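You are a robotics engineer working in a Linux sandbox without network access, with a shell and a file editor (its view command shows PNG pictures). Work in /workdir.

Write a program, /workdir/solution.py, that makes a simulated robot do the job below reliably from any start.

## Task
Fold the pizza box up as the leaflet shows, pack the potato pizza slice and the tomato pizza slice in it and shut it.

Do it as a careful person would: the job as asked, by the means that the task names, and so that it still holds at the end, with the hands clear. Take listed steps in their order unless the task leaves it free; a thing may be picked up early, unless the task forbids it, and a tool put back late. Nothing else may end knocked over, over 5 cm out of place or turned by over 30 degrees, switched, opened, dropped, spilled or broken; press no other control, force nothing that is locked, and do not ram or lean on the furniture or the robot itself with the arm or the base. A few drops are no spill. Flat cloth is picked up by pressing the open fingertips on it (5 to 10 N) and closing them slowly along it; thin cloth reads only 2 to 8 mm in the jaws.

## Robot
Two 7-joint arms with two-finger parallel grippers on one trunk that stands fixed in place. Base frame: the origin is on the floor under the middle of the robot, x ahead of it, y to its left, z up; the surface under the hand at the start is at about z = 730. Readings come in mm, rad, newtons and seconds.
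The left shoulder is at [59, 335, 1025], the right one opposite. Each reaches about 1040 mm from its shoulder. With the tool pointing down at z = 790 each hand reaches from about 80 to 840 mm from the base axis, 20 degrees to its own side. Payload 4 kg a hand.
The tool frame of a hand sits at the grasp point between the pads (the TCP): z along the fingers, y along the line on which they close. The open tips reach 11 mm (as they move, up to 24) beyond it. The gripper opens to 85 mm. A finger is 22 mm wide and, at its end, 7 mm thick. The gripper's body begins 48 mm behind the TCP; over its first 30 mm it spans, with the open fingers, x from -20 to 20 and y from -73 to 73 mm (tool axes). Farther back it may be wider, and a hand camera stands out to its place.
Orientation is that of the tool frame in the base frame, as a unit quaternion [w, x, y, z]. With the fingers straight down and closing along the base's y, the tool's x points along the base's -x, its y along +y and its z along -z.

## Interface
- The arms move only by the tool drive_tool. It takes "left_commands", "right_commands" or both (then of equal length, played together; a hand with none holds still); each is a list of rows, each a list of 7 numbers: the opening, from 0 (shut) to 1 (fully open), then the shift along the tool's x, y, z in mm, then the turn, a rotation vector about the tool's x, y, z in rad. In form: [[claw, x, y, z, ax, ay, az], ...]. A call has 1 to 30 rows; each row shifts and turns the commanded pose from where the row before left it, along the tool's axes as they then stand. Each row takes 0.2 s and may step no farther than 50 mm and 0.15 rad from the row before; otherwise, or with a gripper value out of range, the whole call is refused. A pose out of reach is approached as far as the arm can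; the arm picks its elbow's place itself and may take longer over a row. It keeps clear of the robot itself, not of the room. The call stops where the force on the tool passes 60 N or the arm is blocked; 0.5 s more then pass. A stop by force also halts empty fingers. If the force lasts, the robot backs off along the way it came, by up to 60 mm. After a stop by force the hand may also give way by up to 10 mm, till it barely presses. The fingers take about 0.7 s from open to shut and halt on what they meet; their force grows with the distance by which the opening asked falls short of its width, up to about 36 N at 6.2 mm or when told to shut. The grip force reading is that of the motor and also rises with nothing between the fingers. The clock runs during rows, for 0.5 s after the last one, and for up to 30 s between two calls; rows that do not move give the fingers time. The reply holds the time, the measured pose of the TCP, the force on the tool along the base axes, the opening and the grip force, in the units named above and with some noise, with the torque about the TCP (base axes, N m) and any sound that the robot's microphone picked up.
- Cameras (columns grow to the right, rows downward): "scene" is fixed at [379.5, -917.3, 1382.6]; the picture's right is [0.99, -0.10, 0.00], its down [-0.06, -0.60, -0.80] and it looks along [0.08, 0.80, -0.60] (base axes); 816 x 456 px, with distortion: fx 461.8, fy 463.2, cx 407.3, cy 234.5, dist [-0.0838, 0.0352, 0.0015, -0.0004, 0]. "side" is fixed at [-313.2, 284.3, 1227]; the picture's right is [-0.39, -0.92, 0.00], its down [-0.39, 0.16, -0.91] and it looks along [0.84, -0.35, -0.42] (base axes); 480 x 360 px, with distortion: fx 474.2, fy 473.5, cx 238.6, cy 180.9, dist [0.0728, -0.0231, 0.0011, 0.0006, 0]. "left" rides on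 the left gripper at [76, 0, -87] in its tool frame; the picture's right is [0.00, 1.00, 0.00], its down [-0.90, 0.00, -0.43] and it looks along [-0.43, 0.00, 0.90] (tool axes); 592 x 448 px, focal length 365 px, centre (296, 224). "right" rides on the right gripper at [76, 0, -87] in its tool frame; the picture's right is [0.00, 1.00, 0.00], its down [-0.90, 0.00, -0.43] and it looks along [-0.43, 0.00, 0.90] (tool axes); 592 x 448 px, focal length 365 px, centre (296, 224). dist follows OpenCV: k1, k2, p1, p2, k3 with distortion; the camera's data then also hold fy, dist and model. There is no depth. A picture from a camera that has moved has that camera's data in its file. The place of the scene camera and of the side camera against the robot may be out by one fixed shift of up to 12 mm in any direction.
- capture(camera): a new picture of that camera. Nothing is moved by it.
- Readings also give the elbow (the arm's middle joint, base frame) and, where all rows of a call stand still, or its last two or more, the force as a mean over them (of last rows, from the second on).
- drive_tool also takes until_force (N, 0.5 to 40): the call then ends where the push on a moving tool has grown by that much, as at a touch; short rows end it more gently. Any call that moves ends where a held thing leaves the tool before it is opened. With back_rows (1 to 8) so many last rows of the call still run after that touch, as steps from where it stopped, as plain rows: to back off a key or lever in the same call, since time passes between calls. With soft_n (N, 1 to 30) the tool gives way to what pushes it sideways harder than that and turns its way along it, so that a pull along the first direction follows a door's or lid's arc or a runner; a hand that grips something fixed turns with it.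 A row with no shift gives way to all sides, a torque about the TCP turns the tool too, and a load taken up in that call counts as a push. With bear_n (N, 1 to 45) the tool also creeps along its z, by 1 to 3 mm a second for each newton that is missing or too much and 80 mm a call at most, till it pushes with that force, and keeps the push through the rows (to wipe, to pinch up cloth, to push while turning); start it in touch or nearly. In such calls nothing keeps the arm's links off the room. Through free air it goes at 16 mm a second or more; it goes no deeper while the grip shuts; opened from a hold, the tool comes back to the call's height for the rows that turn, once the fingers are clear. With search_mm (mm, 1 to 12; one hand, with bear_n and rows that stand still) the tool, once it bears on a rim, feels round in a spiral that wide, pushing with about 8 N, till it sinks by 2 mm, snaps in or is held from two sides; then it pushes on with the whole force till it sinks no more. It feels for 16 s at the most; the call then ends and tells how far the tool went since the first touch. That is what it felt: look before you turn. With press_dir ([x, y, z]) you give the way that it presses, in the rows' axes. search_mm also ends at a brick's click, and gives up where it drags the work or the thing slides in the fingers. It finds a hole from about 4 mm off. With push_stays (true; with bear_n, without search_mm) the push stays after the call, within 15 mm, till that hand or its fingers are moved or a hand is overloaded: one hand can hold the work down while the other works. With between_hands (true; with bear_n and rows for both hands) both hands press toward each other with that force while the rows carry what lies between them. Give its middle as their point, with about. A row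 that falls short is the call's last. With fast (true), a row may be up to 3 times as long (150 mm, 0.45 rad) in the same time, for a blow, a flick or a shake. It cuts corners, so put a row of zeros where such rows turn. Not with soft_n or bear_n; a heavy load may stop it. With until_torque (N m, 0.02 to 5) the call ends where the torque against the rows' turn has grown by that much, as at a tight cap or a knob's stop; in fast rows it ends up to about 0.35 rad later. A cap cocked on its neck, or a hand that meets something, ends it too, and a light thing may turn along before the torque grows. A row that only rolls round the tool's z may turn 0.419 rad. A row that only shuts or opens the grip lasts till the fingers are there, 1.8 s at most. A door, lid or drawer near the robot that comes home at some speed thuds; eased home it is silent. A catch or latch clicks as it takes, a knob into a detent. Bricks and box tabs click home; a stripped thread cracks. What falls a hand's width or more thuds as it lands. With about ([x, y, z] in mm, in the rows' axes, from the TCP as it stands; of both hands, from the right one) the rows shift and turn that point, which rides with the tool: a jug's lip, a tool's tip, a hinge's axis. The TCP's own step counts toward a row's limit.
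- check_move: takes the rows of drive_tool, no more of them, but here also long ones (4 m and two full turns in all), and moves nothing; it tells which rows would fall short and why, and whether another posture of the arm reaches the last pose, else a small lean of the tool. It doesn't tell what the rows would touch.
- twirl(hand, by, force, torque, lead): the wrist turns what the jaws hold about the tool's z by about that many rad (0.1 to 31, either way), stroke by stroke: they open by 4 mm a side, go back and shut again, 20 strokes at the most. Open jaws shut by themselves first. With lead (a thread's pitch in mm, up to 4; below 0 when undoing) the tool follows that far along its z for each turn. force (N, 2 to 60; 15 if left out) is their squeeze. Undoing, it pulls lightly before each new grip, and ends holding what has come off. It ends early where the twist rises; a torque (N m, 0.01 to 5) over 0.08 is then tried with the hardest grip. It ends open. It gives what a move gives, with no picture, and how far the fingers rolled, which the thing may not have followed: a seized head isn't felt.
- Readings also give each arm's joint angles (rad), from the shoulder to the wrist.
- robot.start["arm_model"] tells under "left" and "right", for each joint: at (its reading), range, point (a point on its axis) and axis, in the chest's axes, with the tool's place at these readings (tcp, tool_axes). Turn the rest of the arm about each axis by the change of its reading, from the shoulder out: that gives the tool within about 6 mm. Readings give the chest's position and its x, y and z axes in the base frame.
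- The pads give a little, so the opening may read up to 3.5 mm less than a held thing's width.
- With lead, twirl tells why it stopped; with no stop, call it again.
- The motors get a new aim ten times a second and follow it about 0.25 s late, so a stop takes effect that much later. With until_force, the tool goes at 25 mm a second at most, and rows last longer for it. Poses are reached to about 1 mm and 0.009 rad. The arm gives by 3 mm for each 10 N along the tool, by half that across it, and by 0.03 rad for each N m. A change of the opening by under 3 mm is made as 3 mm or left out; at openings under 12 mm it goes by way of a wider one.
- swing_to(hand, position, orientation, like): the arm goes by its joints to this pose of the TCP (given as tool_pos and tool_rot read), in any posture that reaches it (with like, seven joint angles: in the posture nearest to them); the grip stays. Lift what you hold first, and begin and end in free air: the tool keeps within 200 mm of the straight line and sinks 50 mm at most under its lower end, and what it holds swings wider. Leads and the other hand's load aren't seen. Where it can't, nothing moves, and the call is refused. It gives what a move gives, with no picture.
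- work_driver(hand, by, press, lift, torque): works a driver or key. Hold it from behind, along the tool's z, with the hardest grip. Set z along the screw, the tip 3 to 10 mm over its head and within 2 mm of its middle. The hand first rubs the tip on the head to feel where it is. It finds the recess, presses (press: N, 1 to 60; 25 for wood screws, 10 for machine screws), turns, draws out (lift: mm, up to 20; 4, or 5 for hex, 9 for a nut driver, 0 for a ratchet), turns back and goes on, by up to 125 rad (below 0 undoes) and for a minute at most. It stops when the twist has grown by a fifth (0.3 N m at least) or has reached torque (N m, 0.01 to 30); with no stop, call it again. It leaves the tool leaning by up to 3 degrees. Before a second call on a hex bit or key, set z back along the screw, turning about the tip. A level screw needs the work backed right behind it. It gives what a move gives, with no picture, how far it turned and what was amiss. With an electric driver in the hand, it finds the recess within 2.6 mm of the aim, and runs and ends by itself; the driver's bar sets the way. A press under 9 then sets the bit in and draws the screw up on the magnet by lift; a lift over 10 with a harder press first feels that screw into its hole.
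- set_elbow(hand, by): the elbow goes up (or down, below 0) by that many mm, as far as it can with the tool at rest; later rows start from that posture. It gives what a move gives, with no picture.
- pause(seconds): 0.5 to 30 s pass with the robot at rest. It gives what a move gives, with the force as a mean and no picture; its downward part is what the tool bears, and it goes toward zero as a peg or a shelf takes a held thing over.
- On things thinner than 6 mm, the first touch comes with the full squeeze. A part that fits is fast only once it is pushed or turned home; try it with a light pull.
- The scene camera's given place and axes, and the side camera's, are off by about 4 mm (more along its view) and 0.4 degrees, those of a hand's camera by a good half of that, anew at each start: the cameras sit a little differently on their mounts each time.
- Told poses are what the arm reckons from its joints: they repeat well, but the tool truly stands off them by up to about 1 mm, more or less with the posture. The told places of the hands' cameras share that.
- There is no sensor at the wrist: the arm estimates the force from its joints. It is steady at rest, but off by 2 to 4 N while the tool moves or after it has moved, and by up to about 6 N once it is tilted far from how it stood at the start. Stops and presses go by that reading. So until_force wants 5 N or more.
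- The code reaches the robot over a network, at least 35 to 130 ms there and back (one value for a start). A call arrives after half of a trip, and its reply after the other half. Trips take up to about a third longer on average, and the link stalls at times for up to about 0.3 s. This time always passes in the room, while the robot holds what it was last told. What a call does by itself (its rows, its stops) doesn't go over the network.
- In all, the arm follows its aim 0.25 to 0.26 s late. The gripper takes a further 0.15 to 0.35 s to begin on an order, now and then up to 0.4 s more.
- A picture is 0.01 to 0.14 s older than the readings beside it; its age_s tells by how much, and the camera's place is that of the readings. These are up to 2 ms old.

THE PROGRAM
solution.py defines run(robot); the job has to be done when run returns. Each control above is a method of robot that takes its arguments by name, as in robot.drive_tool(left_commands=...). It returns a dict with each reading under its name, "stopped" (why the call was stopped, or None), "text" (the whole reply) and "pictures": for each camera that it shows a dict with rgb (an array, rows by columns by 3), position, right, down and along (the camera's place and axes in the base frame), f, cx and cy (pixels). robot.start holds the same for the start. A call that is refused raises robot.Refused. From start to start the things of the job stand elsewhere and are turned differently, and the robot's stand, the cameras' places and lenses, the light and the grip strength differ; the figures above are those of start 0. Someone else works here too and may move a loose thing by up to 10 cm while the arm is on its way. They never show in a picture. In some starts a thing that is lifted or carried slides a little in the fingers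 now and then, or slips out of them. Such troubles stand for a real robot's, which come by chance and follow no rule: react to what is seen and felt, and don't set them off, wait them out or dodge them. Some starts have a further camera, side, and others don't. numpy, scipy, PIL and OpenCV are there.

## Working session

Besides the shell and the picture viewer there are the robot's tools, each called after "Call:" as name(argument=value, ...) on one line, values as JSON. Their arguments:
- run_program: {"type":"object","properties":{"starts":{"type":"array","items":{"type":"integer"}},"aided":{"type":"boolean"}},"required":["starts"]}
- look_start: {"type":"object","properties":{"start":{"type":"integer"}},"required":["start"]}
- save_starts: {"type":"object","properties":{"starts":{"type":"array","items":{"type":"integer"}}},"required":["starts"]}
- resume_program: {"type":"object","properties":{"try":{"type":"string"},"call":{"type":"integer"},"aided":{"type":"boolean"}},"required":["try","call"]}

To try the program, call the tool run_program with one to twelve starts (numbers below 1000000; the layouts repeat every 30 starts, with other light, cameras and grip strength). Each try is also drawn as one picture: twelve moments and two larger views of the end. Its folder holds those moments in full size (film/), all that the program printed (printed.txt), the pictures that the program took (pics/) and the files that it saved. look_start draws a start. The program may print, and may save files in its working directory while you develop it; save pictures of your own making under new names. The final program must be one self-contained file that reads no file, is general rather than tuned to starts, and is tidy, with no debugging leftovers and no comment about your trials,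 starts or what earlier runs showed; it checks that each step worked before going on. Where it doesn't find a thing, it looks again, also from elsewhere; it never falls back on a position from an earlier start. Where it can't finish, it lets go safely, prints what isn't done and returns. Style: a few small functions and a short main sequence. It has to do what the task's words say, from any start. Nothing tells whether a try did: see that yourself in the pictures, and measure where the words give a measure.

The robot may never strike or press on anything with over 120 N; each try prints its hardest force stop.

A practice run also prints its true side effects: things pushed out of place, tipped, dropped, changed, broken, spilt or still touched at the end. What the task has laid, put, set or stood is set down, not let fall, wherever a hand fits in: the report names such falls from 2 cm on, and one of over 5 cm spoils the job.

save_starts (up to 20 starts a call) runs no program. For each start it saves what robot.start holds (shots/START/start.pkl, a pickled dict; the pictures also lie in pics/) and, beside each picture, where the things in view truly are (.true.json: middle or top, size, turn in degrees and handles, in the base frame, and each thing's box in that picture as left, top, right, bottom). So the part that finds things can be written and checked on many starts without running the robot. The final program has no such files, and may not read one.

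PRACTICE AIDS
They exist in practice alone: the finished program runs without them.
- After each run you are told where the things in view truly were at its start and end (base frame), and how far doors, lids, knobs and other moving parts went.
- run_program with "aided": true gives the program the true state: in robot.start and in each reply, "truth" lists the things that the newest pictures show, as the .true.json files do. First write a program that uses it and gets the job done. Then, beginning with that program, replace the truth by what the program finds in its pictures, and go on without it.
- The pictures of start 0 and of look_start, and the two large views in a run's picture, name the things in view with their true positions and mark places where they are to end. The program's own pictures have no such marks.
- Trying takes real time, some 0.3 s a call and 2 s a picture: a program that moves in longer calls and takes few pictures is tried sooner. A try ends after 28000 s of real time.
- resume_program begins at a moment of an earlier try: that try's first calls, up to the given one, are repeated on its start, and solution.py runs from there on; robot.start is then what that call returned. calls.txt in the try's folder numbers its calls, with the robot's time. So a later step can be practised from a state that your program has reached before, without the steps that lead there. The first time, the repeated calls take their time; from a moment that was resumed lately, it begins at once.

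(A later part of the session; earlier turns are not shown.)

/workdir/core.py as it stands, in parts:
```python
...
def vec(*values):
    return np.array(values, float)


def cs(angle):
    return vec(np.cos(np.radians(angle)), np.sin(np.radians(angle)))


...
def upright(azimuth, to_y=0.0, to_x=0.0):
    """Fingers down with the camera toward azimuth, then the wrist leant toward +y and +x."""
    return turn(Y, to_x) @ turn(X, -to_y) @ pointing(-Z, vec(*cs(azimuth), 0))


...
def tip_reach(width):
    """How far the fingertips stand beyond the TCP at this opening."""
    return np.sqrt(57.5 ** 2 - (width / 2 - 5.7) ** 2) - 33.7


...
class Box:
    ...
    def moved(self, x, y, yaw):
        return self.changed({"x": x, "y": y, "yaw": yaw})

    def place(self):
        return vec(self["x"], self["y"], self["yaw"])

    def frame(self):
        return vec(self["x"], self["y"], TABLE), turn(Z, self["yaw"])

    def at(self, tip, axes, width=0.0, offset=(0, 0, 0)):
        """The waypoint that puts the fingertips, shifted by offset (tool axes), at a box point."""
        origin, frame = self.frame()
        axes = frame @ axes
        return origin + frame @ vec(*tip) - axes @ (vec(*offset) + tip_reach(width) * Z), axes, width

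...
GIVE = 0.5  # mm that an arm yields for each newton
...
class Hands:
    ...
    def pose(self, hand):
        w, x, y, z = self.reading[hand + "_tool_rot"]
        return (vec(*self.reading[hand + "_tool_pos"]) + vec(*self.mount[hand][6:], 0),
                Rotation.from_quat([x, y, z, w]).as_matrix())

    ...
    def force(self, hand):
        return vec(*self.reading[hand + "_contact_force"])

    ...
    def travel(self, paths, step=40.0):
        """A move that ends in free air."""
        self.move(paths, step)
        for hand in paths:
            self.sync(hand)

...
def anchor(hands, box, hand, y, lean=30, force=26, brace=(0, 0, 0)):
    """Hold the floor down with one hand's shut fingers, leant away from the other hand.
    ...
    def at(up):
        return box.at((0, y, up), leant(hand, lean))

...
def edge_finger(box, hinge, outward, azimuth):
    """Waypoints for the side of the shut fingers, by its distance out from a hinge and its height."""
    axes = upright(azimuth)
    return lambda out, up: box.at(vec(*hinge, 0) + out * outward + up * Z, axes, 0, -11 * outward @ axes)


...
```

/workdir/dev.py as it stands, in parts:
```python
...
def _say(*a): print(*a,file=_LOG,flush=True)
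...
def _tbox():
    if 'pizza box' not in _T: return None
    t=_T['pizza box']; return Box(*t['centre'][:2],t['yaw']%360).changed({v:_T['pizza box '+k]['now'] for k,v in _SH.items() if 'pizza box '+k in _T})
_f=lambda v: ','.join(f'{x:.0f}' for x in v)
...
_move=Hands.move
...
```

```bash
cd /workdir && ls; ls v | head -50; cat dv.py; ./sm 056 | cut -c1-900
```

```text
build
core.py
dev.py
dry.py
dv.py
ik.py
layouts.py
lg
lib0.py
lib1.py
main0.py
main1.py
mont.py
pics
reach_main.py
rect.py
rep.py
runs
shots
sm
solution.py
src
start0
steps1.py
steps1_v39.py
t.py
t1.py
t2.py
t3.py
t4.py
t5.py
t6.py
t7.py
t8.py
truth.py
tv.py
v
x1.py
x2.py
x3.py
a.png
b.png
c.png
m.png
m2.png
r1.png
r2.png
s0.png
scenes0.png
scenes15.png
import pickle,glob,sys
from core import *
np.set_printoptions(suppress=True,precision=1,linewidth=200)
SH={'left side':('side',-1),'right side':('side',1),'left front ear':('ear',-1,-1),'right front ear':('ear',1,-1),'left back ear':('ear',-1,1),'right back ear':('ear',1,1),'front wall':'front','wall top':'top','inner wall':'inner','back wall':'back','lid':'lid','left lid wing':('wing',-1),'right lid wing':('wing',1),'lid flap':'flap'}
def load(run):
    P=pickle.load(open(glob.glob(f'runs/{run}*/views.pkl')[0],'rb'))
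    for p in P: p['rgb']=cv2.imdecode(p['png'],1)[...,::-1].copy()
    return P
def view(p,mount=None): return View(p,p['mount'].copy() if mount is None else mount,p['width'])
def tbox(p):
    T=p['truth']; t=T['pizza box']; return Box(*t['centre'][:2],t['yaw']%360).changed({v:T['pizza box '+k]['now'] for k,v in SH.items() if 'pizza box '+k in T})
def draw(p,box=None,reach=3,v=None):
    v=v or view(p); im=p['rgb'][...,::-1].copy()
    if box is not None:
        for o in box.outlines().values(): cv2.polylines(im,[np.round(v.project(o)*8).astype(np.int32)],True,(255,0,0),1,cv2.LINE_AA,3)
        for q in v.find_edges(box,reach)[2]: cv2.circle(im,tuple(np.round(q).astype(int).tolist()),2,(0,0,255),-1)
    return im
def sheet(ims,cols,scale=1,name='v/m.png'):
    h=max(i.shape[0] for i in ims); w=max(i.shape[1] for i in ims); W=np.zeros((h*((len(ims)+cols-1)//cols),w*cols,3),np.uint8)
    for k,i in enumerate(ims): W[k//cols*h:k//cols*h+i.shape[0],k%cols*w:k%cols*w+i.shape[1]]=i if i.ndim==3 else i[...,None]
    cv2.imwrite(name,cv2.resize(W,None,fx=scale,fy=scale,interpolation=cv2.INTER_AREA))
if __name__=='__main__':
    P=load(sys.argv[1]); ims=[]
    for a in sys.argv[3:]:
        p=P[int(a)]; im=draw(p,tbox(p) if 'pizza box' in p['truth'] else None); cv2.putText(im,a,(4,20),0,.7,(0,255,255),2); ims.append(im)
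    c=int(sys.argv[2]); sheet(ims,c,min(1,1500/592/c))
## runs/056_start33 Stopped: the box is nowhere to be seen. Not done: fold the lid, pack the potato slice, pack the tomato slice, shut the box.
sweeps slide <24> slide <32> <41> raise_s lift_wa pry lift_wa <56> raise_s lift_wa pry lift_wa <71> raise_s lift_wa pry lift_wa <88> fold_ea <100> fold_ea !h <113> crease_ lift_wa pry lift_wa crease_ <132> raise_f roll_in seat_ta !h (click, click) <162> slide <170> slide <178> raise_b pry raise_b <196> fold_wi sweeps back_of 
END s-=89 s+=89 e--=90 e+-=90 e-+=88 e++=88 front=90 top=81 inner=98 back=38 lid=12 w-=82 w+=0 flap=-18
## runs/056_start35 Stopped: the box is nowhere to be seen. Not done: fold the tray, fold the lid, pack the potato slice, pack the tomato slice, shut the box.
sweeps slide <24> slide <32> slide <40> <49> raise_s lift_wa pry lift_wa <64> raise_s lift_wa pry lift_wa <81> fold_ea !h <94> fold_ea <106> crease_ lift_wa pry lift_wa crease_ <125> raise_f roll_in seat_ta !h sweeps !!the left upper arm leant on something, up to 7 N !!the left upper arm leant on something, up to 6 N !!the left upper arm leant on something, up to 8 N !!the left upper arm leant on something, up to 7 N (thud, thud, thud) back_of 
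END s-=88 s+=88 e--=90 e+-=90 e-+=86 e++=87 front=90 top=60 inner=120 back=-6 lid=-5 w-=0 w+=0 flap=-1
## runs/056_start42 Stopped: the box does not look as it should. Not done: fold the lid, pack the potato slice, pack the tomato slice, shut the box.
sweeps slide <24> slide sweeps <51> <60> raise_s lift_wa pry lift_wa <75> raise_s lift_wa pry lift_wa <92> fold_ea <104> fold_ea <116> crease_ lift_wa pry lift_wa crease_ <135> raise_f roll_in seat_ta !h <165> slide <173> slide <181> raise_b pry raise_b <199> fold_wi sweeps !!left hand OOR: row 12 (row 12: joint 6, 7 at its end ; short by 22.0 mm and 0.07 rad) right hand OOR: row !!right hand OOR: row 1 (row 1: the arm would meet the other arm; short by 1.0 mm and 0.122 rad) J7 !!left hand OOR: row 1 (row 1: joint 6, 7 at its end ; short by 18.0 mm and 0.0 rad) J7 back_of 
END s-=89 s+=89 e--=90 e+-=90 e-+=90 e++=88 front=89 top=86 inner=93 back=38 lid=12 w-=83 w+=0 flap=-18
## runs/056_start44 Stopped: the box does not look as it should. Not done: shut the box.
sweeps slide <24> slide <32> <41> raise_s lift_wa pry lift_wa <56> raise_s lift_wa pry lift_wa <73> fold_ea <85> fold_ea <97> crease_ lift_wa pry lift_wa crease_ <116> raise_f roll_in seat_ta !h !h <147> slide <155> slide <163> raise_b pry raise_b <181> fold_wi <194> fold_wi J7 <207> fold_fl <218> f0.66:3,-2,-8,0 pick f0.50:5,-2,-8,-3 set_dow <237> f0.50:3,-2,-5,-1 f0.68:-1,1,-2,-1 pick f0.63:-1,1,-2,-1 set_dow <258> f0.64:-1,0,1,-1 lower_l tuck_fl shut_li sweeps !!right hand OOR: row 13 (row 13: joint 6, 7 at its end ; short by 10.0 mm and 0.017 rad) !!left hand OOR: row 2 (row 2: the arm would meet the other arm; short by 0.0 mm and 0.14 rad) !!left hand OOR: row 1 (row 1: the arm would meet the other arm; short by 0.0 mm and 0.14 rad) J7 J7 J7 back_of 
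END s-=89 s+=89 e--=90 e+-=90 e-+=88 e++=88 front=89 top=87 inner=92 back=43 lid=18 w-=79 w+=79 flap=58
## runs/056_start50 Stopped: a side is not up. Not done: fold the tray, fold the lid, pack the potato slice, pack the tomato slice, shut the box.
sweeps slide <24> slide <32> slide <40> <49> raise_s lift_wa pry lift_wa <64> raise_s lift_wa pry lift_wa <79> raise_s lift_wa pry lift_wa <94> raise_s lift_wa pry lift_wa <109> back_of 
END s-=0 s+=0 e--=0 e+-=0 e-+=0 e++=0 front=0 top=-0 inner=-0 back=0 lid=-0 w-=0 w+=0 flap=0
## runs/056_start55 
sweeps slide <24> <33> raise_s lift_wa pry lift_wa <48> raise_s lift_wa pry lift_wa <63> raise_s lift_wa pry lift_wa <80> fold_ea <92> fold_ea <104> crease_ lift_wa pry lift_wa crease_ <123> raise_f !h roll_in seat_ta (click, click) <153> slide <161> raise_b pry raise_b <179> fold_wi <192> fold_wi <205> fold_fl <216> f0.83:-0,-1,-2,0 pick f0.71:-2,1,-2,0 set_dow !h <235> f0.71:1,1,-5,0 f0.61:-3,0,-2,-1 pick f0.79:-3,0,-2,-1 set_dow <256> f0.73:-0,1,-5,0 lower_l tuck_fl !h shut_li <282> {2,0,-0 flap=68/85} 
END s-=90 s+=90 e--=90 e+-=90 e-+=90 e++=90 front=90 top=78 inner=101 back=88 lid=94 w-=88 w+=88 flap=85
```

View /workdir/start0/pics/000_scene.png

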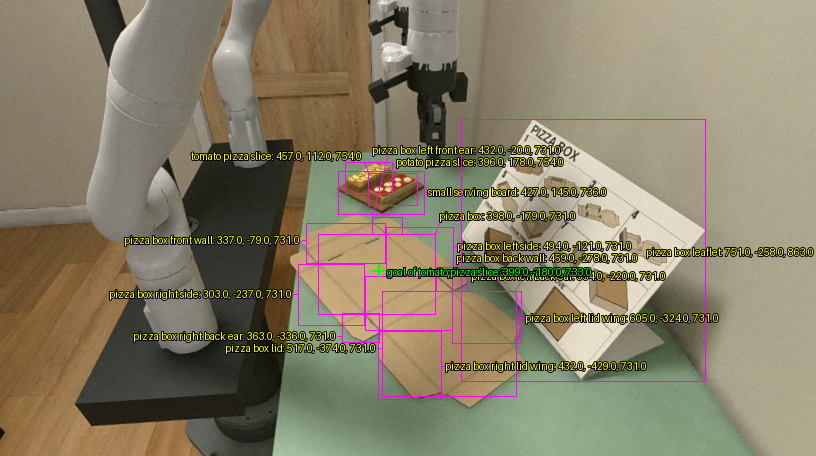

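```bash
cd /workdir && sed -n '/== calib/,$p' runs/056_start50/log.txt | cut -c1-170 | head -50; echo; sed -n '/== calib/,$p' runs/056_start55/log.txt | cut -c1-170 | head -56
```

```text
== calibrate call 49 pic 20 real 139 at 463,-92,182 sup 421 err -1,1,-0 :: j7 -2.2 -1.8
[68] anchor:8 R(1,25,13) | -1,1,-0
[69] anchor:9 R(1,26,9) e(1,1,7) F(4,-1,18) | -1,1,-0
   press right F(-1,0,32)
[74] raise_sid:7 L(141,-25,150) | -1,1,-0
[76] lift_wall:2 L(157,26,4) | -1,1,-0
[78] pry:5 L(147,25,1) e(9,-0,2) F(15,0,8) | -1,1,-0
[79] pry:6 L(147,25,1) e(9,-0,-2) F(14,3,0) | -1,1,-0
[83] pry:8 L(123,25,36) | -4,0,-0
[84] lift_wall:4 L(162,25,22) | -4,0,-0
[85] push_over:5 L(161,-26,22) | -4,0,-0
[89] push_over:6 L(64,-25,19) | -4,0,-0
[91] push_over:9 L(128,-25,100) | -4,0,-0
[94] go_to_vie:10 L(-0,-109,201) R(1,128,203) e(0,-2,3) F(1,1,-1) | -1,1,-0
== inspect call 64 pic 22 real 201 at 463,-92,182 sup 165 err -1,1,-0 :: j7 -2.2 -1.8
[96] anchor:8 R(-0,25,13) | -1,1,-0
[98] anchor:9 R(-1,25,9) e(-0,-0,7) F(4,1,16) | -1,1,-0
   press right F(-0,0,31)
[102] raise_sid:7 L(141,-26,149) | -1,1,-0
[104] lift_wall:2 L(158,26,5) | -1,1,-0
[106] pry:5 L(147,26,1) e(9,1,2) F(15,-2,9) | -1,1,-0
[107] pry:6 L(147,26,1) e(9,1,-2) F(14,0,2) | -1,1,-0
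[111] pry:8 L(122,24,35) | -3,1,-0
[112] lift_wall:4 L(162,24,22) | -3,1,-0
[114] push_over:5 L(161,-25,22) | -3,1,-0
[118] push_over:6 L(64,-25,20) | -3,1,-0
[120] push_over:9 L(128,-25,100) | -3,1,-0
[123] go_to_vie:10 L(0,-110,201) R(2,129,202) e(2,-1,2) F(0,-0,0) | -1,1,-0
== inspect call 79 pic 24 real 261 at 464,-92,182 sup 166 err 0,1,0 :: j7 -2.2 -1.8
[125] anchor:8 R(-0,25,13) | 0,1,0
[126] anchor:9 R(-0,25,9) e(-0,0,7) F(3,1,19) | 0,1,0
   press right F(-1,-2,33)
[131] raise_sid:7 L(140,-26,150) | 0,1,0
[133] lift_wall:2 L(158,26,4) | 0,1,0
[135] pry:5 L(147,25,0) e(9,0,2) F(13,-2,10) | 0,1,0
[136] pry:6 L(147,25,1) e(9,0,-2) F(12,1,2) | -1,1,0
[140] pry:8 L(122,25,35) | -3,1,0
[141] lift_wall:4 L(161,24,22) | -3,1,0
[142] push_over:5 L(162,-25,21) | -3,1,0
[146] push_over:6 L(64,-25,20) | -3,1,0
[148] push_over:9 L(128,-24,101) | -3,1,0
[151] go_to_vie:10 L(-0,-110,199) R(2,130,203) e(2,-0,3) F(1,-0,-0) | -1,1,0
== inspect call 94 pic 26 real 318 at 464,-92,181 sup 164 err -1,1,1 :: j7 -2.2 -1.8
[154] anchor:8 R(1,25,13) | -1,1,1
[155] anchor:9 R(0,25,9) e(0,-0,7) F(4,0,15) | -1,1,1
   press right F(-2,-2,31)
[160] raise_sid:7 L(142,-26,150) e(2,-1,-0) F(1,0,-1) | -1,1,1
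[162] lift_wall:2 L(158,26,4) | -1,1,1
[164] pry:5 L(146,26,0) e(9,1,2) F(14,-2,9) | -1,1,1
[165] pry:6 L(146,25,1) e(8,0,-2) F(12,1,0) | -2,0,1

== calibrate call 33 pic 16 real 96 at 425,-192,173 sup 467 err 1,1,0 :: j7 -2.1 -1.7
[51] anchor:8 R(-0,25,13) | 1,1,0
[52] anchor:9 R(0,26,9) e(0,1,7) F(1,2,21) | 1,1,0
   press right F(3,-1,31)
[57] raise_sid:7 L(141,-25,149) | 1,1,0
[59] lift_wall:2 L(158,25,5) | 1,1,0
[62] pry:5 L(147,26,1) e(10,1,2) F(14,-2,7) | 1,1,0
[62] pry:6 L(147,26,1) e(9,1,-2) F(13,2,1) | 1,1,0
[66] pry:8 L(123,25,37) | -0,1,0
[68] lift_wall:4 L(161,24,22) | -0,1,0
[69] push_over:5 L(162,-24,22) | -0,1,0
[73] push_over:6 L(64,-25,18) | -0,1,0
[75] push_over:9 L(127,-26,99) | -0,1,0
[78] go_to_vie:10 L(-0,-109,200) R(-0,128,205) e(-0,-2,5) F(2,-1,0) | 2,1,0
== inspect call 48 pic 18 real 164 at 424,-192,173 sup 181 err 1,1,0 :: j7 -2.2 -1.8
[81] anchor:8 R(0,26,12) | 1,1,0
[82] anchor:9 R(0,25,9) e(0,-0,7) F(3,1,21) | -0,0,0
   press right F(-1,-2,32)
[87] raise_sid:7 L(140,-25,150) | -0,0,0
[89] lift_wall:2 L(157,25,5) | -0,0,0
[91] pry:5 L(147,26,0) e(9,1,2) F(12,-2,8) | -0,0,0
[92] pry:6 L(147,26,1) e(9,1,-2) F(10,1,1) | -0,0,0
[96] pry:8 L(132,25,33) e(10,-0,-2) F(11,-0,2) | -2,-0,0 s+=42
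[97] lift_wall:4 L(162,24,21) | -2,-0,0 s+=17
[98] push_over:5 L(162,-25,22) | -2,-0,0
[103] push_over:6 L(66,-24,25) e(2,1,6) F(8,-2,12) | -2,-0,0 s+=142 e+-=-16 e++=-16
[105] push_over:9 L(127,-25,100) | -2,-0,0 s+=73 e+-=-3 e++=-3
[108] go_to_vie:10 L(0,-110,200) R(1,129,205) e(1,-1,5) F(2,-1,2) | -1,1,0
== inspect call 63 pic 20 real 230 at 425,-192,172 sup 165 err 0,1,1 :: s+=74/73 e++=0/-3 e+-=0/-3 j7 -2.2 -1.7
[110] anchor:8 L(-0,-25,14) | 0,1,1
[112] anchor:9 L(-1,-25,9) e(-1,0,7) F(2,-3,13) | 0,1,-0
   press left F(-9,11,32)
[122] raise_sid:7 R(-140,25,151) | -1,3,-0
[125] lift_wall:2 R(-158,-26,3) | -2,3,-0
[127] pry:5 R(-148,-24,1) e(-10,1,3) F(-15,-3,0) | -1,3,-0
[128] pry:6 R(-148,-24,5) e(-10,1,2) F(-15,-2,-0) | -1,3,-0 s-=5
[132] pry:8 R(-129,-24,40) e(-6,1,4) F(-8,0,5) | -1,4,-0 s-=53
[133] lift_wall:4 R(-161,-25,22) | -1,4,-0 s-=23
[134] push_over:5 R(-161,26,23) | -1,4,-0
[139] push_over:6 R(-69,25,25) e(-5,-0,6) F(-7,1,11) | -1,4,-0 s-=142 e--=-16 e-+=-16
[142] push_over:9 R(-127,23,99) | -1,4,-0 s-=74 e--=-2 e-+=-2
[151] go_to_vie:10 L(4,-115,196) e(4,-5,-4) F(2,0,-0) R(-0,130,201) | -2,3,-0
== inspect call 80 pic 22 real 317 at 427,-194,172 sup 127 err -0,1,-0 :: s+=74/73 e++=0/-3 e+-=0/-3 s-=74/74 j7 -2.2 -1.8
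[153] anchor:8 L(0,-29,13) | -0,1,-0
[155] anchor:9 L(-0,-29,9) e(-0,1,6) F(3,-2,8) | -0,1,-0
   press left F(-6,10,27)
[158] fold_ears:9 R(128,127,23) | -0,1,-0
[164] fold_ears:10 R(80,60,24) w16.0 | -1,2,-0 s+=89 e++=162
[167] fold_ears:13 R(79,98,81) w60.1 | -1,2,-0 s+=66 e++=88
[169] fold_ears:9 R(-127,127,23) | -1,2,-0
[175] fold_ears:10 R(-81,61,24) w16.4 | -1,3,-0 s-=90 e-+=162
[178] fold_ears:13 R(-79,98,80) w59.7 g0.1 | -1,4,-0 s-=67 e-+=88
[180] go_to_vie:10 L(3,-114,198) e(3,-3,-2) F(-1,2,0) R(-1,130,199) | -1,2,-0
== inspect call 92 pic 24 real 383 at 429,-197,172 sup 124 err 1,-0,-0 :: s+=67/66 e++=86/88 e+-=0/-3 s-=68/67 e-+=86/88 j7 -2.1 -1.7
[183] anchor:8 R(2,30,13) | 1,-0,-0
[184] anchor:9 R(0,30,8) e(0,0,6) F(6,1,19) | 1,-0,-0
```

```bash
cd /workdir && cat > x4.py <<'E'
def resume(H,box,free,slices):
    sx=1; hand=L
    def st(tag):
        t=_tbox(); c,B=t.frame(); p,A=H.pose(hand); A=B.T@A; q=B.T@(p-c)+A[:,2]*tip_reach(0)
        _say(f"  {tag:14s} tip {q[0]-11-136.5:.1f},{q[2]:.1f} tilt {np.degrees(np.arcsin(A[0,2])):.1f} F({_f(B.T@H.force(hand))}) RF({_f(B.T@H.force(R))}) box {(box0.frame()[1].T@(c-box0.frame()[0]))[0]:.1f} s={t['side',sx]:.1f}")
    global _say
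    box0=_tbox()
    def mv(path,step): _move(H,{hand:path},step)
    def fing(b,lean=0):
        axes=upright(180,0,lean)
        return lambda out,up: b.at(vec(86.5+out,25,up),axes,0,(11,0,0))
    anchor(H, box, R, -25, 35, 32, 3.5*X)
    H.travel({hand:[box.at((140,-25,150),upright(180))]})
    off=box.place()-box0.place()
    def trial(name,pre,lean=0,fine=False,step=2.0,z0=-1.5):
        b=box.moved(*(_tbox().place()+off)); f=fing(b,lean)
        _say('##',name,pre,lean,step,z0)
        mv([f(60,30),f(60,4)],20)
        mv([f(58,z0)]*3+[f(50-pre,z0)],4.5); st('pressed')
        if fine:
            for z in np.arange(0,9.1,1): mv([f(50-pre,z)],2); st(f'z {z}')
        else:
            mv([f(50-pre,9)],step); st('up')
        mv([f(50-pre,4) if _tbox()['side',sx]>2 else f(50-pre,12),f(62,6 if _tbox()['side',sx]>2 else 12)],5)
    trial('fine',10.2,fine=True)
    trial('plain',10.2)
    trial('low',6,fine=True)
    trial('high',15)
    trial('lean',10.2,lean=3,fine=True)
    trial('lean',10.2,lean=3)
    trial('fast',10.2,step=6)
    trial('slow',10.2,step=0.6)
    trial('lean-',10.2,lean=-3)
    trial('vhigh',19)
E
sed -i 's/^    global _say$//' x4.py; ./build x4.py
```

```text
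1253 core.py
```

Call:
resume_program(try="056_start50", call=49, aided=true)

```text
start 50: the program ran to its end; ended at 169 s after 71 calls; force stops 0; side effects: pizza box is still touched; picture: runs/057_start50/film.png
truly, at the start (base frame, mm): pizza box middle [463.0, -88.0, 731.0], turned -167.0 degrees; potato pizza slice middle [658.0, 297.0, 754.0], turned -145.0 degrees; pizza box inside top [463.0, -90.0, 733.0], turned -167.0 degrees; tomato pizza slice middle [582.0, 249.0, 754.0], turned -150.0 degrees; small serving board middle [620.0, 273.0, 736.0], turned -147.0 degrees; pizza box back wall middle [489.0, -202.0, 731.0], turned to -0.0 degrees (shut 90.0, open 0.0); pizza box left back ear middle [598.0, -177.0, 731.0], turned to 0.0 degrees (shut 90.0, open 0.0); pizza box left side middle [572.0, -63.0, 731.0], turned to 0.0 degrees (shut 90.0, open 0.0); pizza box lid middle [514.0, -311.0, 731.0], turned to 0.0 degrees (shut 90.0, open 0.0); pizza box right back ear middle [380.0, -226.0, 731.0], turned to 0.0 degrees (shut 90.0, open 0.0); pizza box left lid wing middle [613.0, -291.0, 731.0], turned to 0.0 degrees (shut 90.0, open 0.0); pizza box right side middle [354.0, -113.0, 731.0], turned to 0.0 degrees (shut 90.0, open 0.0); pizza box right lid wing middle [415.0, -336.0, 731.0], turned to 0.0 degrees (shut 90.0, open 0.0); pizza box left front ear middle [546.0, 51.0, 731.0], turned to -0.0 degrees (shut 90.0, open 0.0); pizza box inner wall middle [425.0, 81.0, 731.0], turned to 0.0 degrees (shut 90.0, open 0.0); pizza box leaflet middle [813.0, -159.0, 863.0], turned -95.0 degrees
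truly, at the end (base frame, mm): pizza box middle [471.0, -91.0, 731.0], turned -175.0 degrees; potato pizza slice middle [658.0, 297.0, 754.0], turned -145.0 degrees; pizza box inside top [471.0, -93.0, 733.0], turned -175.0 degrees; tomato pizza slice middle [582.0, 249.0, 754.0], turned -150.0 degrees; pizza box right side middle [360.0, -100.0, 732.0], turned to 1.4 degrees (shut 90.0, open 0.0); pizza box right back ear middle [370.0, -216.0, 732.0], turned to 0.0 degrees (shut 90.0, open 0.0); pizza box front wall middle [462.0, 26.0, 732.0], turned to 0.2 degrees (shut 90.0, open 0.0); pizza box left side middle [583.0, -82.0, 732.0], turned to 0.2 degrees (shut 90.0, open 0.0); pizza box back wall middle [481.0, -207.0, 732.0], turned to 0.1 degrees (shut 90.0, open 0.0); pizza box wall top middle [459.0, 54.0, 732.0], turned to -0.0 degrees (shut 90.0, open 0.0); pizza box right front ear middle [351.0, 17.0, 732.0], turned to 0.0 degrees (shut 90.0, open 0.0); pizza box left front ear middle [573.0, 35.0, 732.0], turned to 0.0 degrees (shut 90.0, open 0.0); pizza box inner wall middle [457.0, 82.0, 732.0], turned to -0.0 degrees (shut 90.0, open 0.0); pizza box left back ear middle [592.0, -198.0, 732.0], turned to 0.3 degrees (shut 90.0, open 0.0); pizza box right lid wing middle [389.0, -330.0, 732.0], turned to 0.3 degrees (shut 90.0, open 0.0); pizza box lid middle [490.0, -318.0, 732.0], turned to -0.1 degrees (shut 90.0, open 0.0)
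truly, parts that move: pizza box back wall turns from 90 (shut) to 0 (open) degrees: -0 at the start, -0 to 0.1 on the way, 0.1 at the end; pizza box left back ear turns from 90 (shut) to 0 (open) degrees: 0 at the start, 0 to 0.3 on the way, 0.3 at the end; pizza box left side turns from 90 (shut) to 0 (open) degrees: 0 at the start, 0 to 0.2 on the way, 0.2 at the end; pizza box lid turns from 90 (shut) to 0 (open) degrees: 0 at the start, -0.1 to 0 on the way, -0.1 at the end; pizza box right back ear turns from 90 (shut) to 0 (open) degrees: 0 at the start, 0 to 0.1 on the way, 0 at the end; pizza box left lid wing turns from 90 (shut) to 0 (open) degrees: 0 at the start, 0 to 0.2 on the way, 0.2 at the end; pizza box right side turns from 90 (shut) to 0 (open) degrees: 0 at the start, 0 to 7.8 on the way, 1.4 at the end; pizza box right lid wing turns from 90 (shut) to 0 (open) degrees: 0 at the start, 0 to 0.3 on the way, 0.3 at the end
```

```bash
cd /workdir && cut -c1-130 runs/057_start50/log.txt
```

```text
resumed /workdir/runs/056_start50/state.pkl
[68] anchor:8 R(0,-25,12) | -1,1,-0
[69] anchor:9 R(1,-25,9) e(1,-0,7) F(3,-2,15) | -1,1,-0
   press right F(-1,-2,32)
[74] resume:12 L(140,-24,151) | -1,1,-0
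## fine 10.2 0 2.0 -1.5
  pressed        tip -0.1,0.5 tilt 1.0 F(17,1,7) RF(0,1,31) box 0.0 s=0.0
  z 0.0          tip -0.3,0.5 tilt 0.9 F(15,2,6) RF(-0,0,31) box 0.0 s=0.0
  z 1.0          tip -0.2,0.5 tilt 1.0 F(15,2,4) RF(-0,0,31) box 0.0 s=0.0
  z 2.0          tip -0.3,0.5 tilt 1.0 F(15,3,2) RF(-1,0,31) box 0.0 s=0.1
  z 3.0          tip -0.4,0.7 tilt 1.0 F(14,3,0) RF(-1,0,31) box 0.0 s=0.2
  z 4.0          tip -0.5,1.7 tilt 1.0 F(14,3,-0) RF(-1,-0,31) box 0.0 s=1.1
  z 5.0          tip -0.4,2.4 tilt 1.1 F(14,4,-1) RF(-1,-0,31) box 0.0 s=2.0
  z 6.0          tip -0.8,3.4 tilt 1.1 F(14,4,-1) RF(-1,-0,31) box 0.0 s=3.2
  z 7.0          tip -0.8,4.0 tilt 1.1 F(14,4,-2) RF(-1,-0,31) box 0.0 s=3.9
  z 8.0          tip -1.1,5.8 tilt 1.1 F(14,4,-2) RF(-1,-0,31) box 0.0 s=5.8
  z 9.0          tip -1.2,6.5 tilt 1.0 F(12,4,-2) RF(-1,-0,31) box 0.0 s=6.8
## plain 10.2 0 2.0 -1.5
  pressed        tip -0.9,0.5 tilt 0.6 F(15,0,9) RF(-1,-0,31) box -0.0 s=1.2
  up             tip -0.5,6.5 tilt 0.8 F(14,2,-1) RF(-1,-1,31) box -1.0 s=7.8
## low 6 0 2.0 -1.5
  pressed        tip -0.0,0.4 tilt 0.5 F(11,-0,8) RF(-1,-1,31) box -1.0 s=1.1
  z 0.0          tip -0.0,0.4 tilt 0.5 F(11,1,6) RF(-1,-1,31) box -1.0 s=1.1
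  z 1.0          tip -0.0,0.4 tilt 0.5 F(10,1,4) RF(-1,-1,31) box -1.0 s=1.1
  z 2.0          tip -0.1,0.5 tilt 0.5 F(10,2,2) RF(-1,-1,31) box -1.0 s=1.1
  z 3.0          tip -0.1,0.7 tilt 0.5 F(10,2,1) RF(-1,-1,31) box -1.0 s=1.4
  z 4.0          tip -0.2,1.8 tilt 0.5 F(9,2,0) RF(-1,-1,31) box -1.0 s=2.6
  z 5.0          tip -0.2,2.8 tilt 0.5 F(10,2,1) RF(-1,-1,31) box -1.0 s=3.7
  z 6.0          tip -0.2,3.6 tilt 0.6 F(10,1,1) RF(-1,-1,31) box -1.0 s=4.6
  z 7.0          tip -0.4,4.5 tilt 0.6 F(10,2,1) RF(-1,-1,31) box -1.0 s=5.5
  z 8.0          tip -0.6,5.0 tilt 0.5 F(10,2,1) RF(-1,-1,31) box -1.0 s=6.4
  z 9.0          tip -0.6,6.0 tilt 0.5 F(9,1,1) RF(-2,-1,31) box -1.0 s=7.2
## high 15 0 2.0 -1.5
  pressed        tip -1.0,0.7 tilt 1.0 F(19,-1,8) RF(-3,-2,29) box -2.0 s=1.2
  up             tip -1.3,6.2 tilt 1.2 F(14,3,-0) RF(-3,-2,31) box -3.0 s=7.4
## lean 10.2 3 2.0 -1.5
  pressed        tip -0.4,1.0 tilt -2.4 F(15,-2,9) RF(-3,-1,31) box -3.0 s=1.1
  z 0.0          tip -0.3,1.0 tilt -2.3 F(14,-0,6) RF(-3,-1,31) box -3.0 s=1.1
  z 1.0          tip -0.5,1.0 tilt -2.4 F(14,0,4) RF(-3,-2,31) box -3.0 s=1.1
  z 2.0          tip -0.5,1.0 tilt -2.4 F(14,1,2) RF(-3,-1,31) box -3.0 s=1.1
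  z 3.0          tip -0.5,1.0 tilt -2.4 F(13,1,0) RF(-3,-2,31) box -3.0 s=1.2
  z 4.0          tip -0.6,1.5 tilt -2.4 F(13,1,-1) RF(-3,-2,31) box -3.0 s=1.9
  z 5.0          tip -0.7,2.3 tilt -2.4 F(14,1,-0) RF(-3,-2,31) box -3.0 s=2.6
  z 6.0          tip -0.8,3.2 tilt -2.4 F(13,2,-0) RF(-3,-2,31) box -3.0 s=3.6
  z 7.0          tip -0.9,3.6 tilt -2.4 F(13,1,-1) RF(-3,-2,31) box -3.0 s=4.3
  z 8.0          tip -1.2,5.3 tilt -2.4 F(13,2,-1) RF(-3,-2,31) box -3.0 s=6.1
  z 9.0          tip -1.3,5.6 tilt -2.4 F(13,2,-1) RF(-3,-2,31) box -3.0 s=6.4
## lean 10.2 3 2.0 -1.5
  pressed        tip -0.9,0.8 tilt -2.4 F(13,-1,11) RF(-3,-2,31) box -3.0 s=1.1
  up             tip -1.1,5.5 tilt -2.4 F(11,2,1) RF(-3,-2,31) box -3.0 s=6.4
## fast 10.2 0 6 -1.5
  pressed        tip -0.7,0.5 tilt 0.3 F(15,-0,8) RF(-3,-2,31) box -3.0 s=1.3
  up             tip -1.1,5.8 tilt 0.6 F(11,4,-1) RF(-3,-2,31) box -3.0 s=7.2
## slow 10.2 0 0.6 -1.5
  pressed        tip 0.3,0.4 tilt 0.4 F(15,0,9) RF(-4,-2,31) box -4.0 s=1.2
  up             tip -0.4,5.7 tilt 0.5 F(11,4,-1) RF(-4,-2,31) box -4.0 s=7.1
## lean- 10.2 -3 2.0 -1.5
  pressed        tip 0.1,1.1 tilt 3.8 F(14,-0,10) RF(-4,-2,31) box -4.0 s=1.3
  up             tip -0.4,6.3 tilt 3.9 F(12,3,-1) RF(-4,-2,31) box -4.0 s=7.1
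## vhigh 19 0 2.0 -1.5
  pressed        tip -0.7,0.7 tilt 1.3 F(21,-0,9) RF(-5,-3,29) box -6.1 s=1.0
  up             tip -1.0,5.3 tilt 1.3 F(18,4,-0) RF(-5,-2,32) box -7.1 s=6.5
END s-=0 s+=1 e--=0 e+-=0 e-+=0 e++=0 front=0 top=-0 inner=-0 back=0 lid=-0 w-=0 w+=0 flap=0
```

```bash
cd /workdir && cat > x4.py <<'E'
def resume(H,box,free,slices):
    sx=1; hand=L
    def st(tag):
        t=_tbox(); c,B=t.frame(); p,A=H.pose(hand); A=B.T@A; q=B.T@(p-c)+A[:,2]*tip_reach(0)
        _say(f"  {tag:14s} tip {q[0]-11-136.5:.1f},{q[2]:.1f} tilt {np.degrees(np.arcsin(A[0,2])):.1f} {np.degrees(np.arcsin(A[1,2])):.1f} yaw {np.degrees(np.arcsin(A[1,0])):.1f} F({_f(B.T@H.force(hand))}) RF({_f(B.T@H.force(R))}) box {(box0.frame()[1].T@(c-box0.frame()[0]))[0]:.1f} s={t['side',sx]:.1f}")
    box0=_tbox()
    def mv(path,step): _move(H,{hand:path},step)
    anchor(H, box, R, 25, 35, 32, 3.5*X)
    H.travel({hand:[box.at((140,-25,150),upright(180))]})
    off=box.place()-box0.place()
    def trial(name,pre,fine=False,z0=-1.5,real=False):
        b=box.moved(*(_tbox().place()+off)); f=edge_finger(b,(86.5,25),X,180)
        _say('##',name,pre,z0)
        H.travel({hand:[f(60,80),f(60,4)]})
        mv([f(58,z0)]*3+[f(50-pre,z0)],4.5); st('pressed')
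        if fine:
            for z in np.arange(0,9.1,1): mv([f(50-pre,z)],2); st(f'z {z}')
        else:
            mv([f(50-pre,2.5)],2.5); st('2.5')
            mv([f(*((50-pre-1.5)*cs(a)+(0,1))) for a in (3,3,6,9,12)],12); st('up')
        mv([f(50-pre,4) if _tbox()['side',sx]>2 else f(50-pre,12),f(62,6 if _tbox()['side',sx]>2 else 12)],5)
    trial('real',10.2)
    trial('fine',10.2,fine=True)
    trial('real',10.2)
    trial('low',6)
E
./build x4.py
```

```text
1253 core.py
```

Call:
resume_program(try="056_start50", call=49, aided=true)

```text
start 50: the program ran to its end; ended at 112 s after 32 calls; force stops 0; side effects: pizza box is still touched; picture: runs/058_start50/film.png
truly, at the start (base frame, mm): pizza box middle [463.0, -88.0, 731.0], turned -167.0 degrees; potato pizza slice middle [658.0, 297.0, 754.0], turned -145.0 degrees; pizza box inside top [463.0, -90.0, 733.0], turned -167.0 degrees; tomato pizza slice middle [582.0, 249.0, 754.0], turned -150.0 degrees; small serving board middle [620.0, 273.0, 736.0], turned -147.0 degrees; pizza box back wall middle [489.0, -202.0, 731.0], turned to -0.0 degrees (shut 90.0, open 0.0); pizza box left back ear middle [598.0, -177.0, 731.0], turned to 0.0 degrees (shut 90.0, open 0.0); pizza box left side middle [572.0, -63.0, 731.0], turned to 0.0 degrees (shut 90.0, open 0.0); pizza box lid middle [514.0, -311.0, 731.0], turned to 0.0 degrees (shut 90.0, open 0.0); pizza box right back ear middle [380.0, -226.0, 731.0], turned to 0.0 degrees (shut 90.0, open 0.0); pizza box left lid wing middle [613.0, -291.0, 731.0], turned to 0.0 degrees (shut 90.0, open 0.0); pizza box right side middle [354.0, -113.0, 731.0], turned to 0.0 degrees (shut 90.0, open 0.0); pizza box right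 lid wing middle [415.0, -336.0, 731.0], turned to 0.0 degrees (shut 90.0, open 0.0); pizza box left front ear middle [546.0, 51.0, 731.0], turned to -0.0 degrees (shut 90.0, open 0.0); pizza box inner wall middle [425.0, 81.0, 731.0], turned to 0.0 degrees (shut 90.0, open 0.0); pizza box leaflet middle [813.0, -159.0, 863.0], turned -95.0 degrees
truly, at the end (base frame, mm): pizza box middle [466.0, -92.0, 731.0], turned -178.0 degrees; potato pizza slice middle [658.0, 297.0, 754.0], turned -145.0 degrees; pizza box inside top [467.0, -94.0, 733.0], turned -178.0 degrees; tomato pizza slice middle [582.0, 249.0, 754.0], turned -150.0 degrees; pizza box right side middle [355.0, -96.0, 732.0], turned to 1.4 degrees (shut 90.0, open 0.0); pizza box back wall middle [471.0, -209.0, 731.0], turned to 0.2 degrees (shut 90.0, open 0.0); pizza box right back ear middle [359.0, -213.0, 732.0], turned to 0.1 degrees (shut 90.0, open 0.0); pizza box left side middle [578.0, -88.0, 732.0], turned to 0.2 degrees (shut 90.0, open 0.0); pizza box left back ear middle [582.0, -204.0, 732.0], turned to 0.1 degrees (shut 90.0, open 0.0); pizza box right front ear middle [351.0, 21.0, 732.0], turned to 0.0 degrees (shut 90.0, open 0.0); pizza box front wall middle [462.0, 24.0, 732.0], turned to 0.1 degrees (shut 90.0, open 0.0); pizza box wall top middle [461.0, 53.0, 732.0], turned to -0.0 degrees (shut 90.0, open 0.0); pizza box lid middle [475.0, -320.0, 732.0], turned to -0.2 degrees (shut 90.0, open 0.0); pizza box left front ear middle [573.0, 29.0, 732.0], turned to 0.0 degrees (shut 90.0, open 0.0); pizza box inner wall middle [460.0, 81.0, 732.0], turned to -0.0 degrees (shut 90.0, open 0.0); pizza box right lid wing middle [374.0, -327.0, 732.0], turned to 0.3 degrees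 (shut 90.0, open 0.0)
truly, parts that move: pizza box back wall turns from 90 (shut) to 0 (open) degrees: -0 at the start, -0 to 0.2 on the way, 0.2 at the end; pizza box left back ear turns from 90 (shut) to 0 (open) degrees: 0 at the start, 0 to 0.1 on the way, 0.1 at the end; pizza box left side turns from 90 (shut) to 0 (open) degrees: 0 at the start, 0 to 0.2 on the way, 0.2 at the end; pizza box lid turns from 90 (shut) to 0 (open) degrees: 0 at the start, -0.2 to 0 on the way, -0.2 at the end; pizza box right back ear turns from 90 (shut) to 0 (open) degrees: 0 at the start, 0 to 0.1 on the way, 0.1 at the end; pizza box left lid wing turns from 90 (shut) to 0 (open) degrees: 0 at the start, 0 to 0.2 on the way, 0.2 at the end; pizza box right side turns from 90 (shut) to 0 (open) degrees: 0 at the start, 0 to 8.5 on the way, 1.4 at the end; pizza box right lid wing turns from 90 (shut) to 0 (open) degrees: 0 at the start, 0 to 0.3 on the way, 0.3 at the end
```

```bash
cd /workdir && cut -c1-130 runs/058_start50/log.txt
```

```text
resumed /workdir/runs/056_start50/state.pkl
[68] anchor:8 R(1,25,12) | -1,1,-0
[69] anchor:9 R(1,25,9) e(1,-0,7) F(5,-0,17) | -1,1,-0
   press right F(-3,-1,31)
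[74] resume:8 L(139,-23,150) | -1,1,-0
## real 10.2 -1.5
[76] trial:3 L(158,25,4) | -1,1,-0
  pressed        tip -0.2,0.6 tilt 0.8 -0.0 yaw 0.2 F(14,-0,8) RF(3,1,30) box 0.0 s=0.1
  2.5            tip -0.4,0.8 tilt 0.9 -0.0 yaw 0.2 F(13,2,1) RF(3,1,30) box 0.0 s=0.2
  up             tip -1.1,6.4 tilt 1.1 -0.1 yaw 0.3 F(14,2,0) RF(1,0,32) box -1.0 s=6.7
## fine 10.2 -1.5
[84] trial:3 L(157,24,4) | -2,1,-0
  pressed        tip -0.8,0.6 tilt 0.3 -0.1 yaw 0.1 F(14,2,7) RF(1,0,32) box -1.0 s=1.4
  z 0.0          tip -0.9,0.6 tilt 0.3 -0.1 yaw 0.1 F(13,3,4) RF(1,0,32) box -1.0 s=1.4
  z 1.0          tip -0.8,0.7 tilt 0.5 -0.1 yaw 0.1 F(13,3,2) RF(1,0,32) box -1.0 s=1.5
  z 2.0          tip -0.9,0.7 tilt 0.5 -0.1 yaw 0.1 F(13,3,2) RF(1,0,32) box -1.0 s=1.5
  z 3.0          tip -0.9,0.7 tilt 0.5 -0.1 yaw 0.1 F(13,4,-0) RF(1,0,32) box -1.0 s=1.5
  z 4.0          tip -1.1,1.7 tilt 0.5 -0.1 yaw 0.1 F(12,4,-1) RF(1,-0,32) box -1.0 s=2.8
  z 5.0          tip -0.2,2.3 tilt 0.5 -0.1 yaw 0.1 F(12,4,-1) RF(1,-0,32) box -2.0 s=3.4
  z 6.0          tip -0.5,3.8 tilt 0.5 -0.1 yaw 0.1 F(12,4,-1) RF(0,-0,32) box -2.0 s=5.2
  z 7.0          tip -0.5,4.1 tilt 0.5 -0.2 yaw -0.1 F(11,3,-1) RF(0,-0,32) box -2.0 s=5.5
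  z 8.0          tip -0.8,5.5 tilt 0.5 -0.2 yaw -0.1 F(11,3,-2) RF(0,-0,32) box -2.0 s=7.1
  z 9.0          tip -1.0,6.8 tilt 0.5 -0.2 yaw -0.1 F(11,3,-2) RF(0,-0,32) box -2.0 s=8.5
## real 10.2 -1.5
[97] trial:3 L(155,25,4) | -3,0,-0
  pressed        tip -0.3,0.9 tilt 1.1 -0.1 yaw -0.1 F(14,-1,9) RF(0,-0,32) box -2.0 s=1.4
  2.5            tip -0.4,1.0 tilt 1.1 -0.1 yaw -0.1 F(13,1,4) RF(0,-0,32) box -2.0 s=1.4
  up             tip -1.3,5.4 tilt 1.5 -0.1 yaw 0.1 F(15,2,0) RF(-1,-1,31) box -2.0 s=6.8
## low 6 -1.5
[105] trial:3 L(155,24,4) | -3,0,-0
  pressed        tip -1.0,0.4 tilt 0.1 -0.1 yaw -0.1 F(8,1,8) RF(-1,-1,32) box -2.0 s=1.2
  2.5            tip -1.0,0.5 tilt 0.2 -0.1 yaw -0.1 F(6,3,0) RF(-1,-1,32) box -2.0 s=1.3
  up             tip -1.3,6.7 tilt 0.5 -0.4 yaw -0.1 F(9,3,-2) RF(-1,-1,32) box -2.0 s=8.2
END s-=0 s+=1 e--=0 e+-=0 e-+=0 e++=0 front=0 top=-0 inner=-0 back=0 lid=-0 w-=0 w+=0 flap=0
```

```bash
cd /workdir && cat > x4.py <<'E'
def resume(H,box,free,slices):
    sx=1; hand=L
    def st(tag):
        t=_tbox(); c,B=t.frame(); p,A=H.pose(hand); A=B.T@A; q=B.T@(p-c)+A[:,2]*tip_reach(0)
        _say(f"  {tag:14s} tip {q[0]-11-136.5:.1f},{q[2]:.1f} tilt {np.degrees(np.arcsin(A[0,2])):.1f} {np.degrees(np.arcsin(A[1,2])):.1f} yaw {np.degrees(np.arcsin(A[1,0])):.1f} F({_f(B.T@H.force(hand))}) RF({_f(B.T@H.force(R))}) box {(box0.frame()[1].T@(c-box0.frame()[0]))[0]:.1f} s={t['side',sx]:.1f}", H.reading['clock'], H.reading['left_elbow'])
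    box0=_tbox()
    def mv(path,step): _move(H,{hand:path},step)
    anchor(H, box, R, 25, 35, 32, 3.5*X)
    H.travel({hand:[box.at((140,-25,150),upright(180))]})
    off=box.place()-box0.place()
    ANG=(3, 3, *range(6, 34, 3), 38, 44, 50, 54)
    def trial(name,cuts,force=17):
        if _tbox()['side',sx]>5: return
        b=box.moved(*(_tbox().place()+off)); finger=edge_finger(b,(86.5,25),X,180); length=50
        _say('##',name,cuts)
        H.travel({hand:[finger(60,80),finger(60,4)]})
        outward = finger(1, 0)[0] - finger(0, 0)[0]
        idle = H.force(hand); preload = 0.6 * force
        mv([finger(length + 8, -1.5)] * 3 + [finger(length - preload, -1.5)], 4.5); st('pressed')
        mv([finger(length - preload, 2.5)], 2.5); st('2.5')
        preload += np.clip(GIVE * (force - (H.force(hand) - idle) @ outward), -2, 0.25 * force); _say('preload',preload,idle)
        path=[finger(*((length - preload * min(1, 1.5 - angle / 60)) * cs(angle) + (0, 1))) for angle in ANG]
        for a,c in zip([0]+cuts,cuts+[len(path)]):
            mv(path[a:c],12); st(f'to {ANG[c-1]}')
        H.travel({hand: [finger(length - 4, 28), finger(length + 14, 22)]}, 15); st('end')
    trial('real',[])
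    trial('cut',[9])
    trial('cut',[5])
    trial('cut',[2,3,4,5,6,7,8,9,10,11,12])
E
./build x4.py
```

```text
1253 core.py
```

Call:
resume_program(try="056_start50", call=49, aided=true)

```text
start 50: the program ran to its end; ended at 105 s after 21 calls; force stops 0; side effects: pizza box is still touched; picture: runs/059_start50/film.png
truly, at the start (base frame, mm): pizza box middle [463.0, -88.0, 731.0], turned -167.0 degrees; potato pizza slice middle [658.0, 297.0, 754.0], turned -145.0 degrees; pizza box inside top [463.0, -90.0, 733.0], turned -167.0 degrees; tomato pizza slice middle [582.0, 249.0, 754.0], turned -150.0 degrees; small serving board middle [620.0, 273.0, 736.0], turned -147.0 degrees; pizza box back wall middle [489.0, -202.0, 731.0], turned to -0.0 degrees (shut 90.0, open 0.0); pizza box left back ear middle [598.0, -177.0, 731.0], turned to 0.0 degrees (shut 90.0, open 0.0); pizza box left side middle [572.0, -63.0, 731.0], turned to 0.0 degrees (shut 90.0, open 0.0); pizza box lid middle [514.0, -311.0, 731.0], turned to 0.0 degrees (shut 90.0, open 0.0); pizza box right back ear middle [380.0, -226.0, 731.0], turned to 0.0 degrees (shut 90.0, open 0.0); pizza box left lid wing middle [613.0, -291.0, 731.0], turned to 0.0 degrees (shut 90.0, open 0.0); pizza box right side middle [354.0, -113.0, 731.0], turned to 0.0 degrees (shut 90.0, open 0.0); pizza box right lid wing middle [415.0, -336.0, 731.0], turned to 0.0 degrees (shut 90.0, open 0.0); pizza box left front ear middle [546.0, 51.0, 731.0], turned to -0.0 degrees (shut 90.0, open 0.0); pizza box inner wall middle [425.0, 81.0, 731.0], turned to 0.0 degrees (shut 90.0, open 0.0); pizza box leaflet middle [813.0, -159.0, 863.0], turned -95.0 degrees
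truly, at the end (base frame, mm): pizza box middle [469.0, -92.0, 731.0], turned -178.0 degrees; potato pizza slice middle [658.0, 297.0, 754.0], turned -145.0 degrees; pizza box inside top [469.0, -94.0, 733.0], turned -178.0 degrees; tomato pizza slice middle [582.0, 249.0, 754.0], turned -150.0 degrees; pizza box right side middle [359.0, -96.0, 740.0], turned to 19.8 degrees (shut 90.0, open 0.0); pizza box back wall middle [473.0, -209.0, 732.0], turned to 0.2 degrees (shut 90.0, open 0.0); pizza box right back ear middle [363.0, -212.0, 740.0], turned to 0.1 degrees (shut 90.0, open 0.0); pizza box left side middle [580.0, -88.0, 732.0], turned to 0.2 degrees (shut 90.0, open 0.0); pizza box left back ear middle [584.0, -205.0, 732.0], turned to 0.1 degrees (shut 90.0, open 0.0); pizza box right front ear middle [355.0, 21.0, 740.0], turned to 0.0 degrees (shut 90.0, open 0.0); pizza box front wall middle [465.0, 24.0, 732.0], turned to 0.3 degrees (shut 90.0, open 0.0); pizza box wall top middle [464.0, 53.0, 732.0], turned to -0.0 degrees (shut 90.0, open 0.0); pizza box lid middle [477.0, -320.0, 732.0], turned to -0.2 degrees (shut 90.0, open 0.0); pizza box left front ear middle [576.0, 29.0, 732.0], turned to 0.0 degrees (shut 90.0, open 0.0); pizza box inner wall middle [463.0, 81.0, 732.0], turned to -0.0 degrees (shut 90.0, open 0.0); pizza box right lid wing middle [376.0, -327.0, 732.0], turned to 0.3 degrees (shut 90.0, open 0.0)
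truly, parts that move: pizza box back wall turns from 90 (shut) to 0 (open) degrees: -0 at the start, -0 to 0.2 on the way, 0.2 at the end; pizza box left back ear turns from 90 (shut) to 0 (open) degrees: 0 at the start, 0 to 0.1 on the way, 0.1 at the end; pizza box left side turns from 90 (shut) to 0 (open) degrees: 0 at the start, 0 to 0.2 on the way, 0.2 at the end; pizza box lid turns from 90 (shut) to 0 (open) degrees: 0 at the start, -0.3 to 0 on the way, -0.2 at the end; pizza box right back ear turns from 90 (shut) to 0 (open) degrees: 0 at the start, 0 to 0.1 on the way, 0.1 at the end; pizza box left lid wing turns from 90 (shut) to 0 (open) degrees: 0 at the start, 0 to 0.2 on the way, 0.2 at the end; pizza box right side turns from 90 (shut) to 0 (open) degrees: 0 at the start, 0 to 47.7 on the way, 19.8 at the end; pizza box right lid wing turns from 90 (shut) to 0 (open) degrees: 0 at the start, 0 to 0.3 on the way, 0.3 at the end
```

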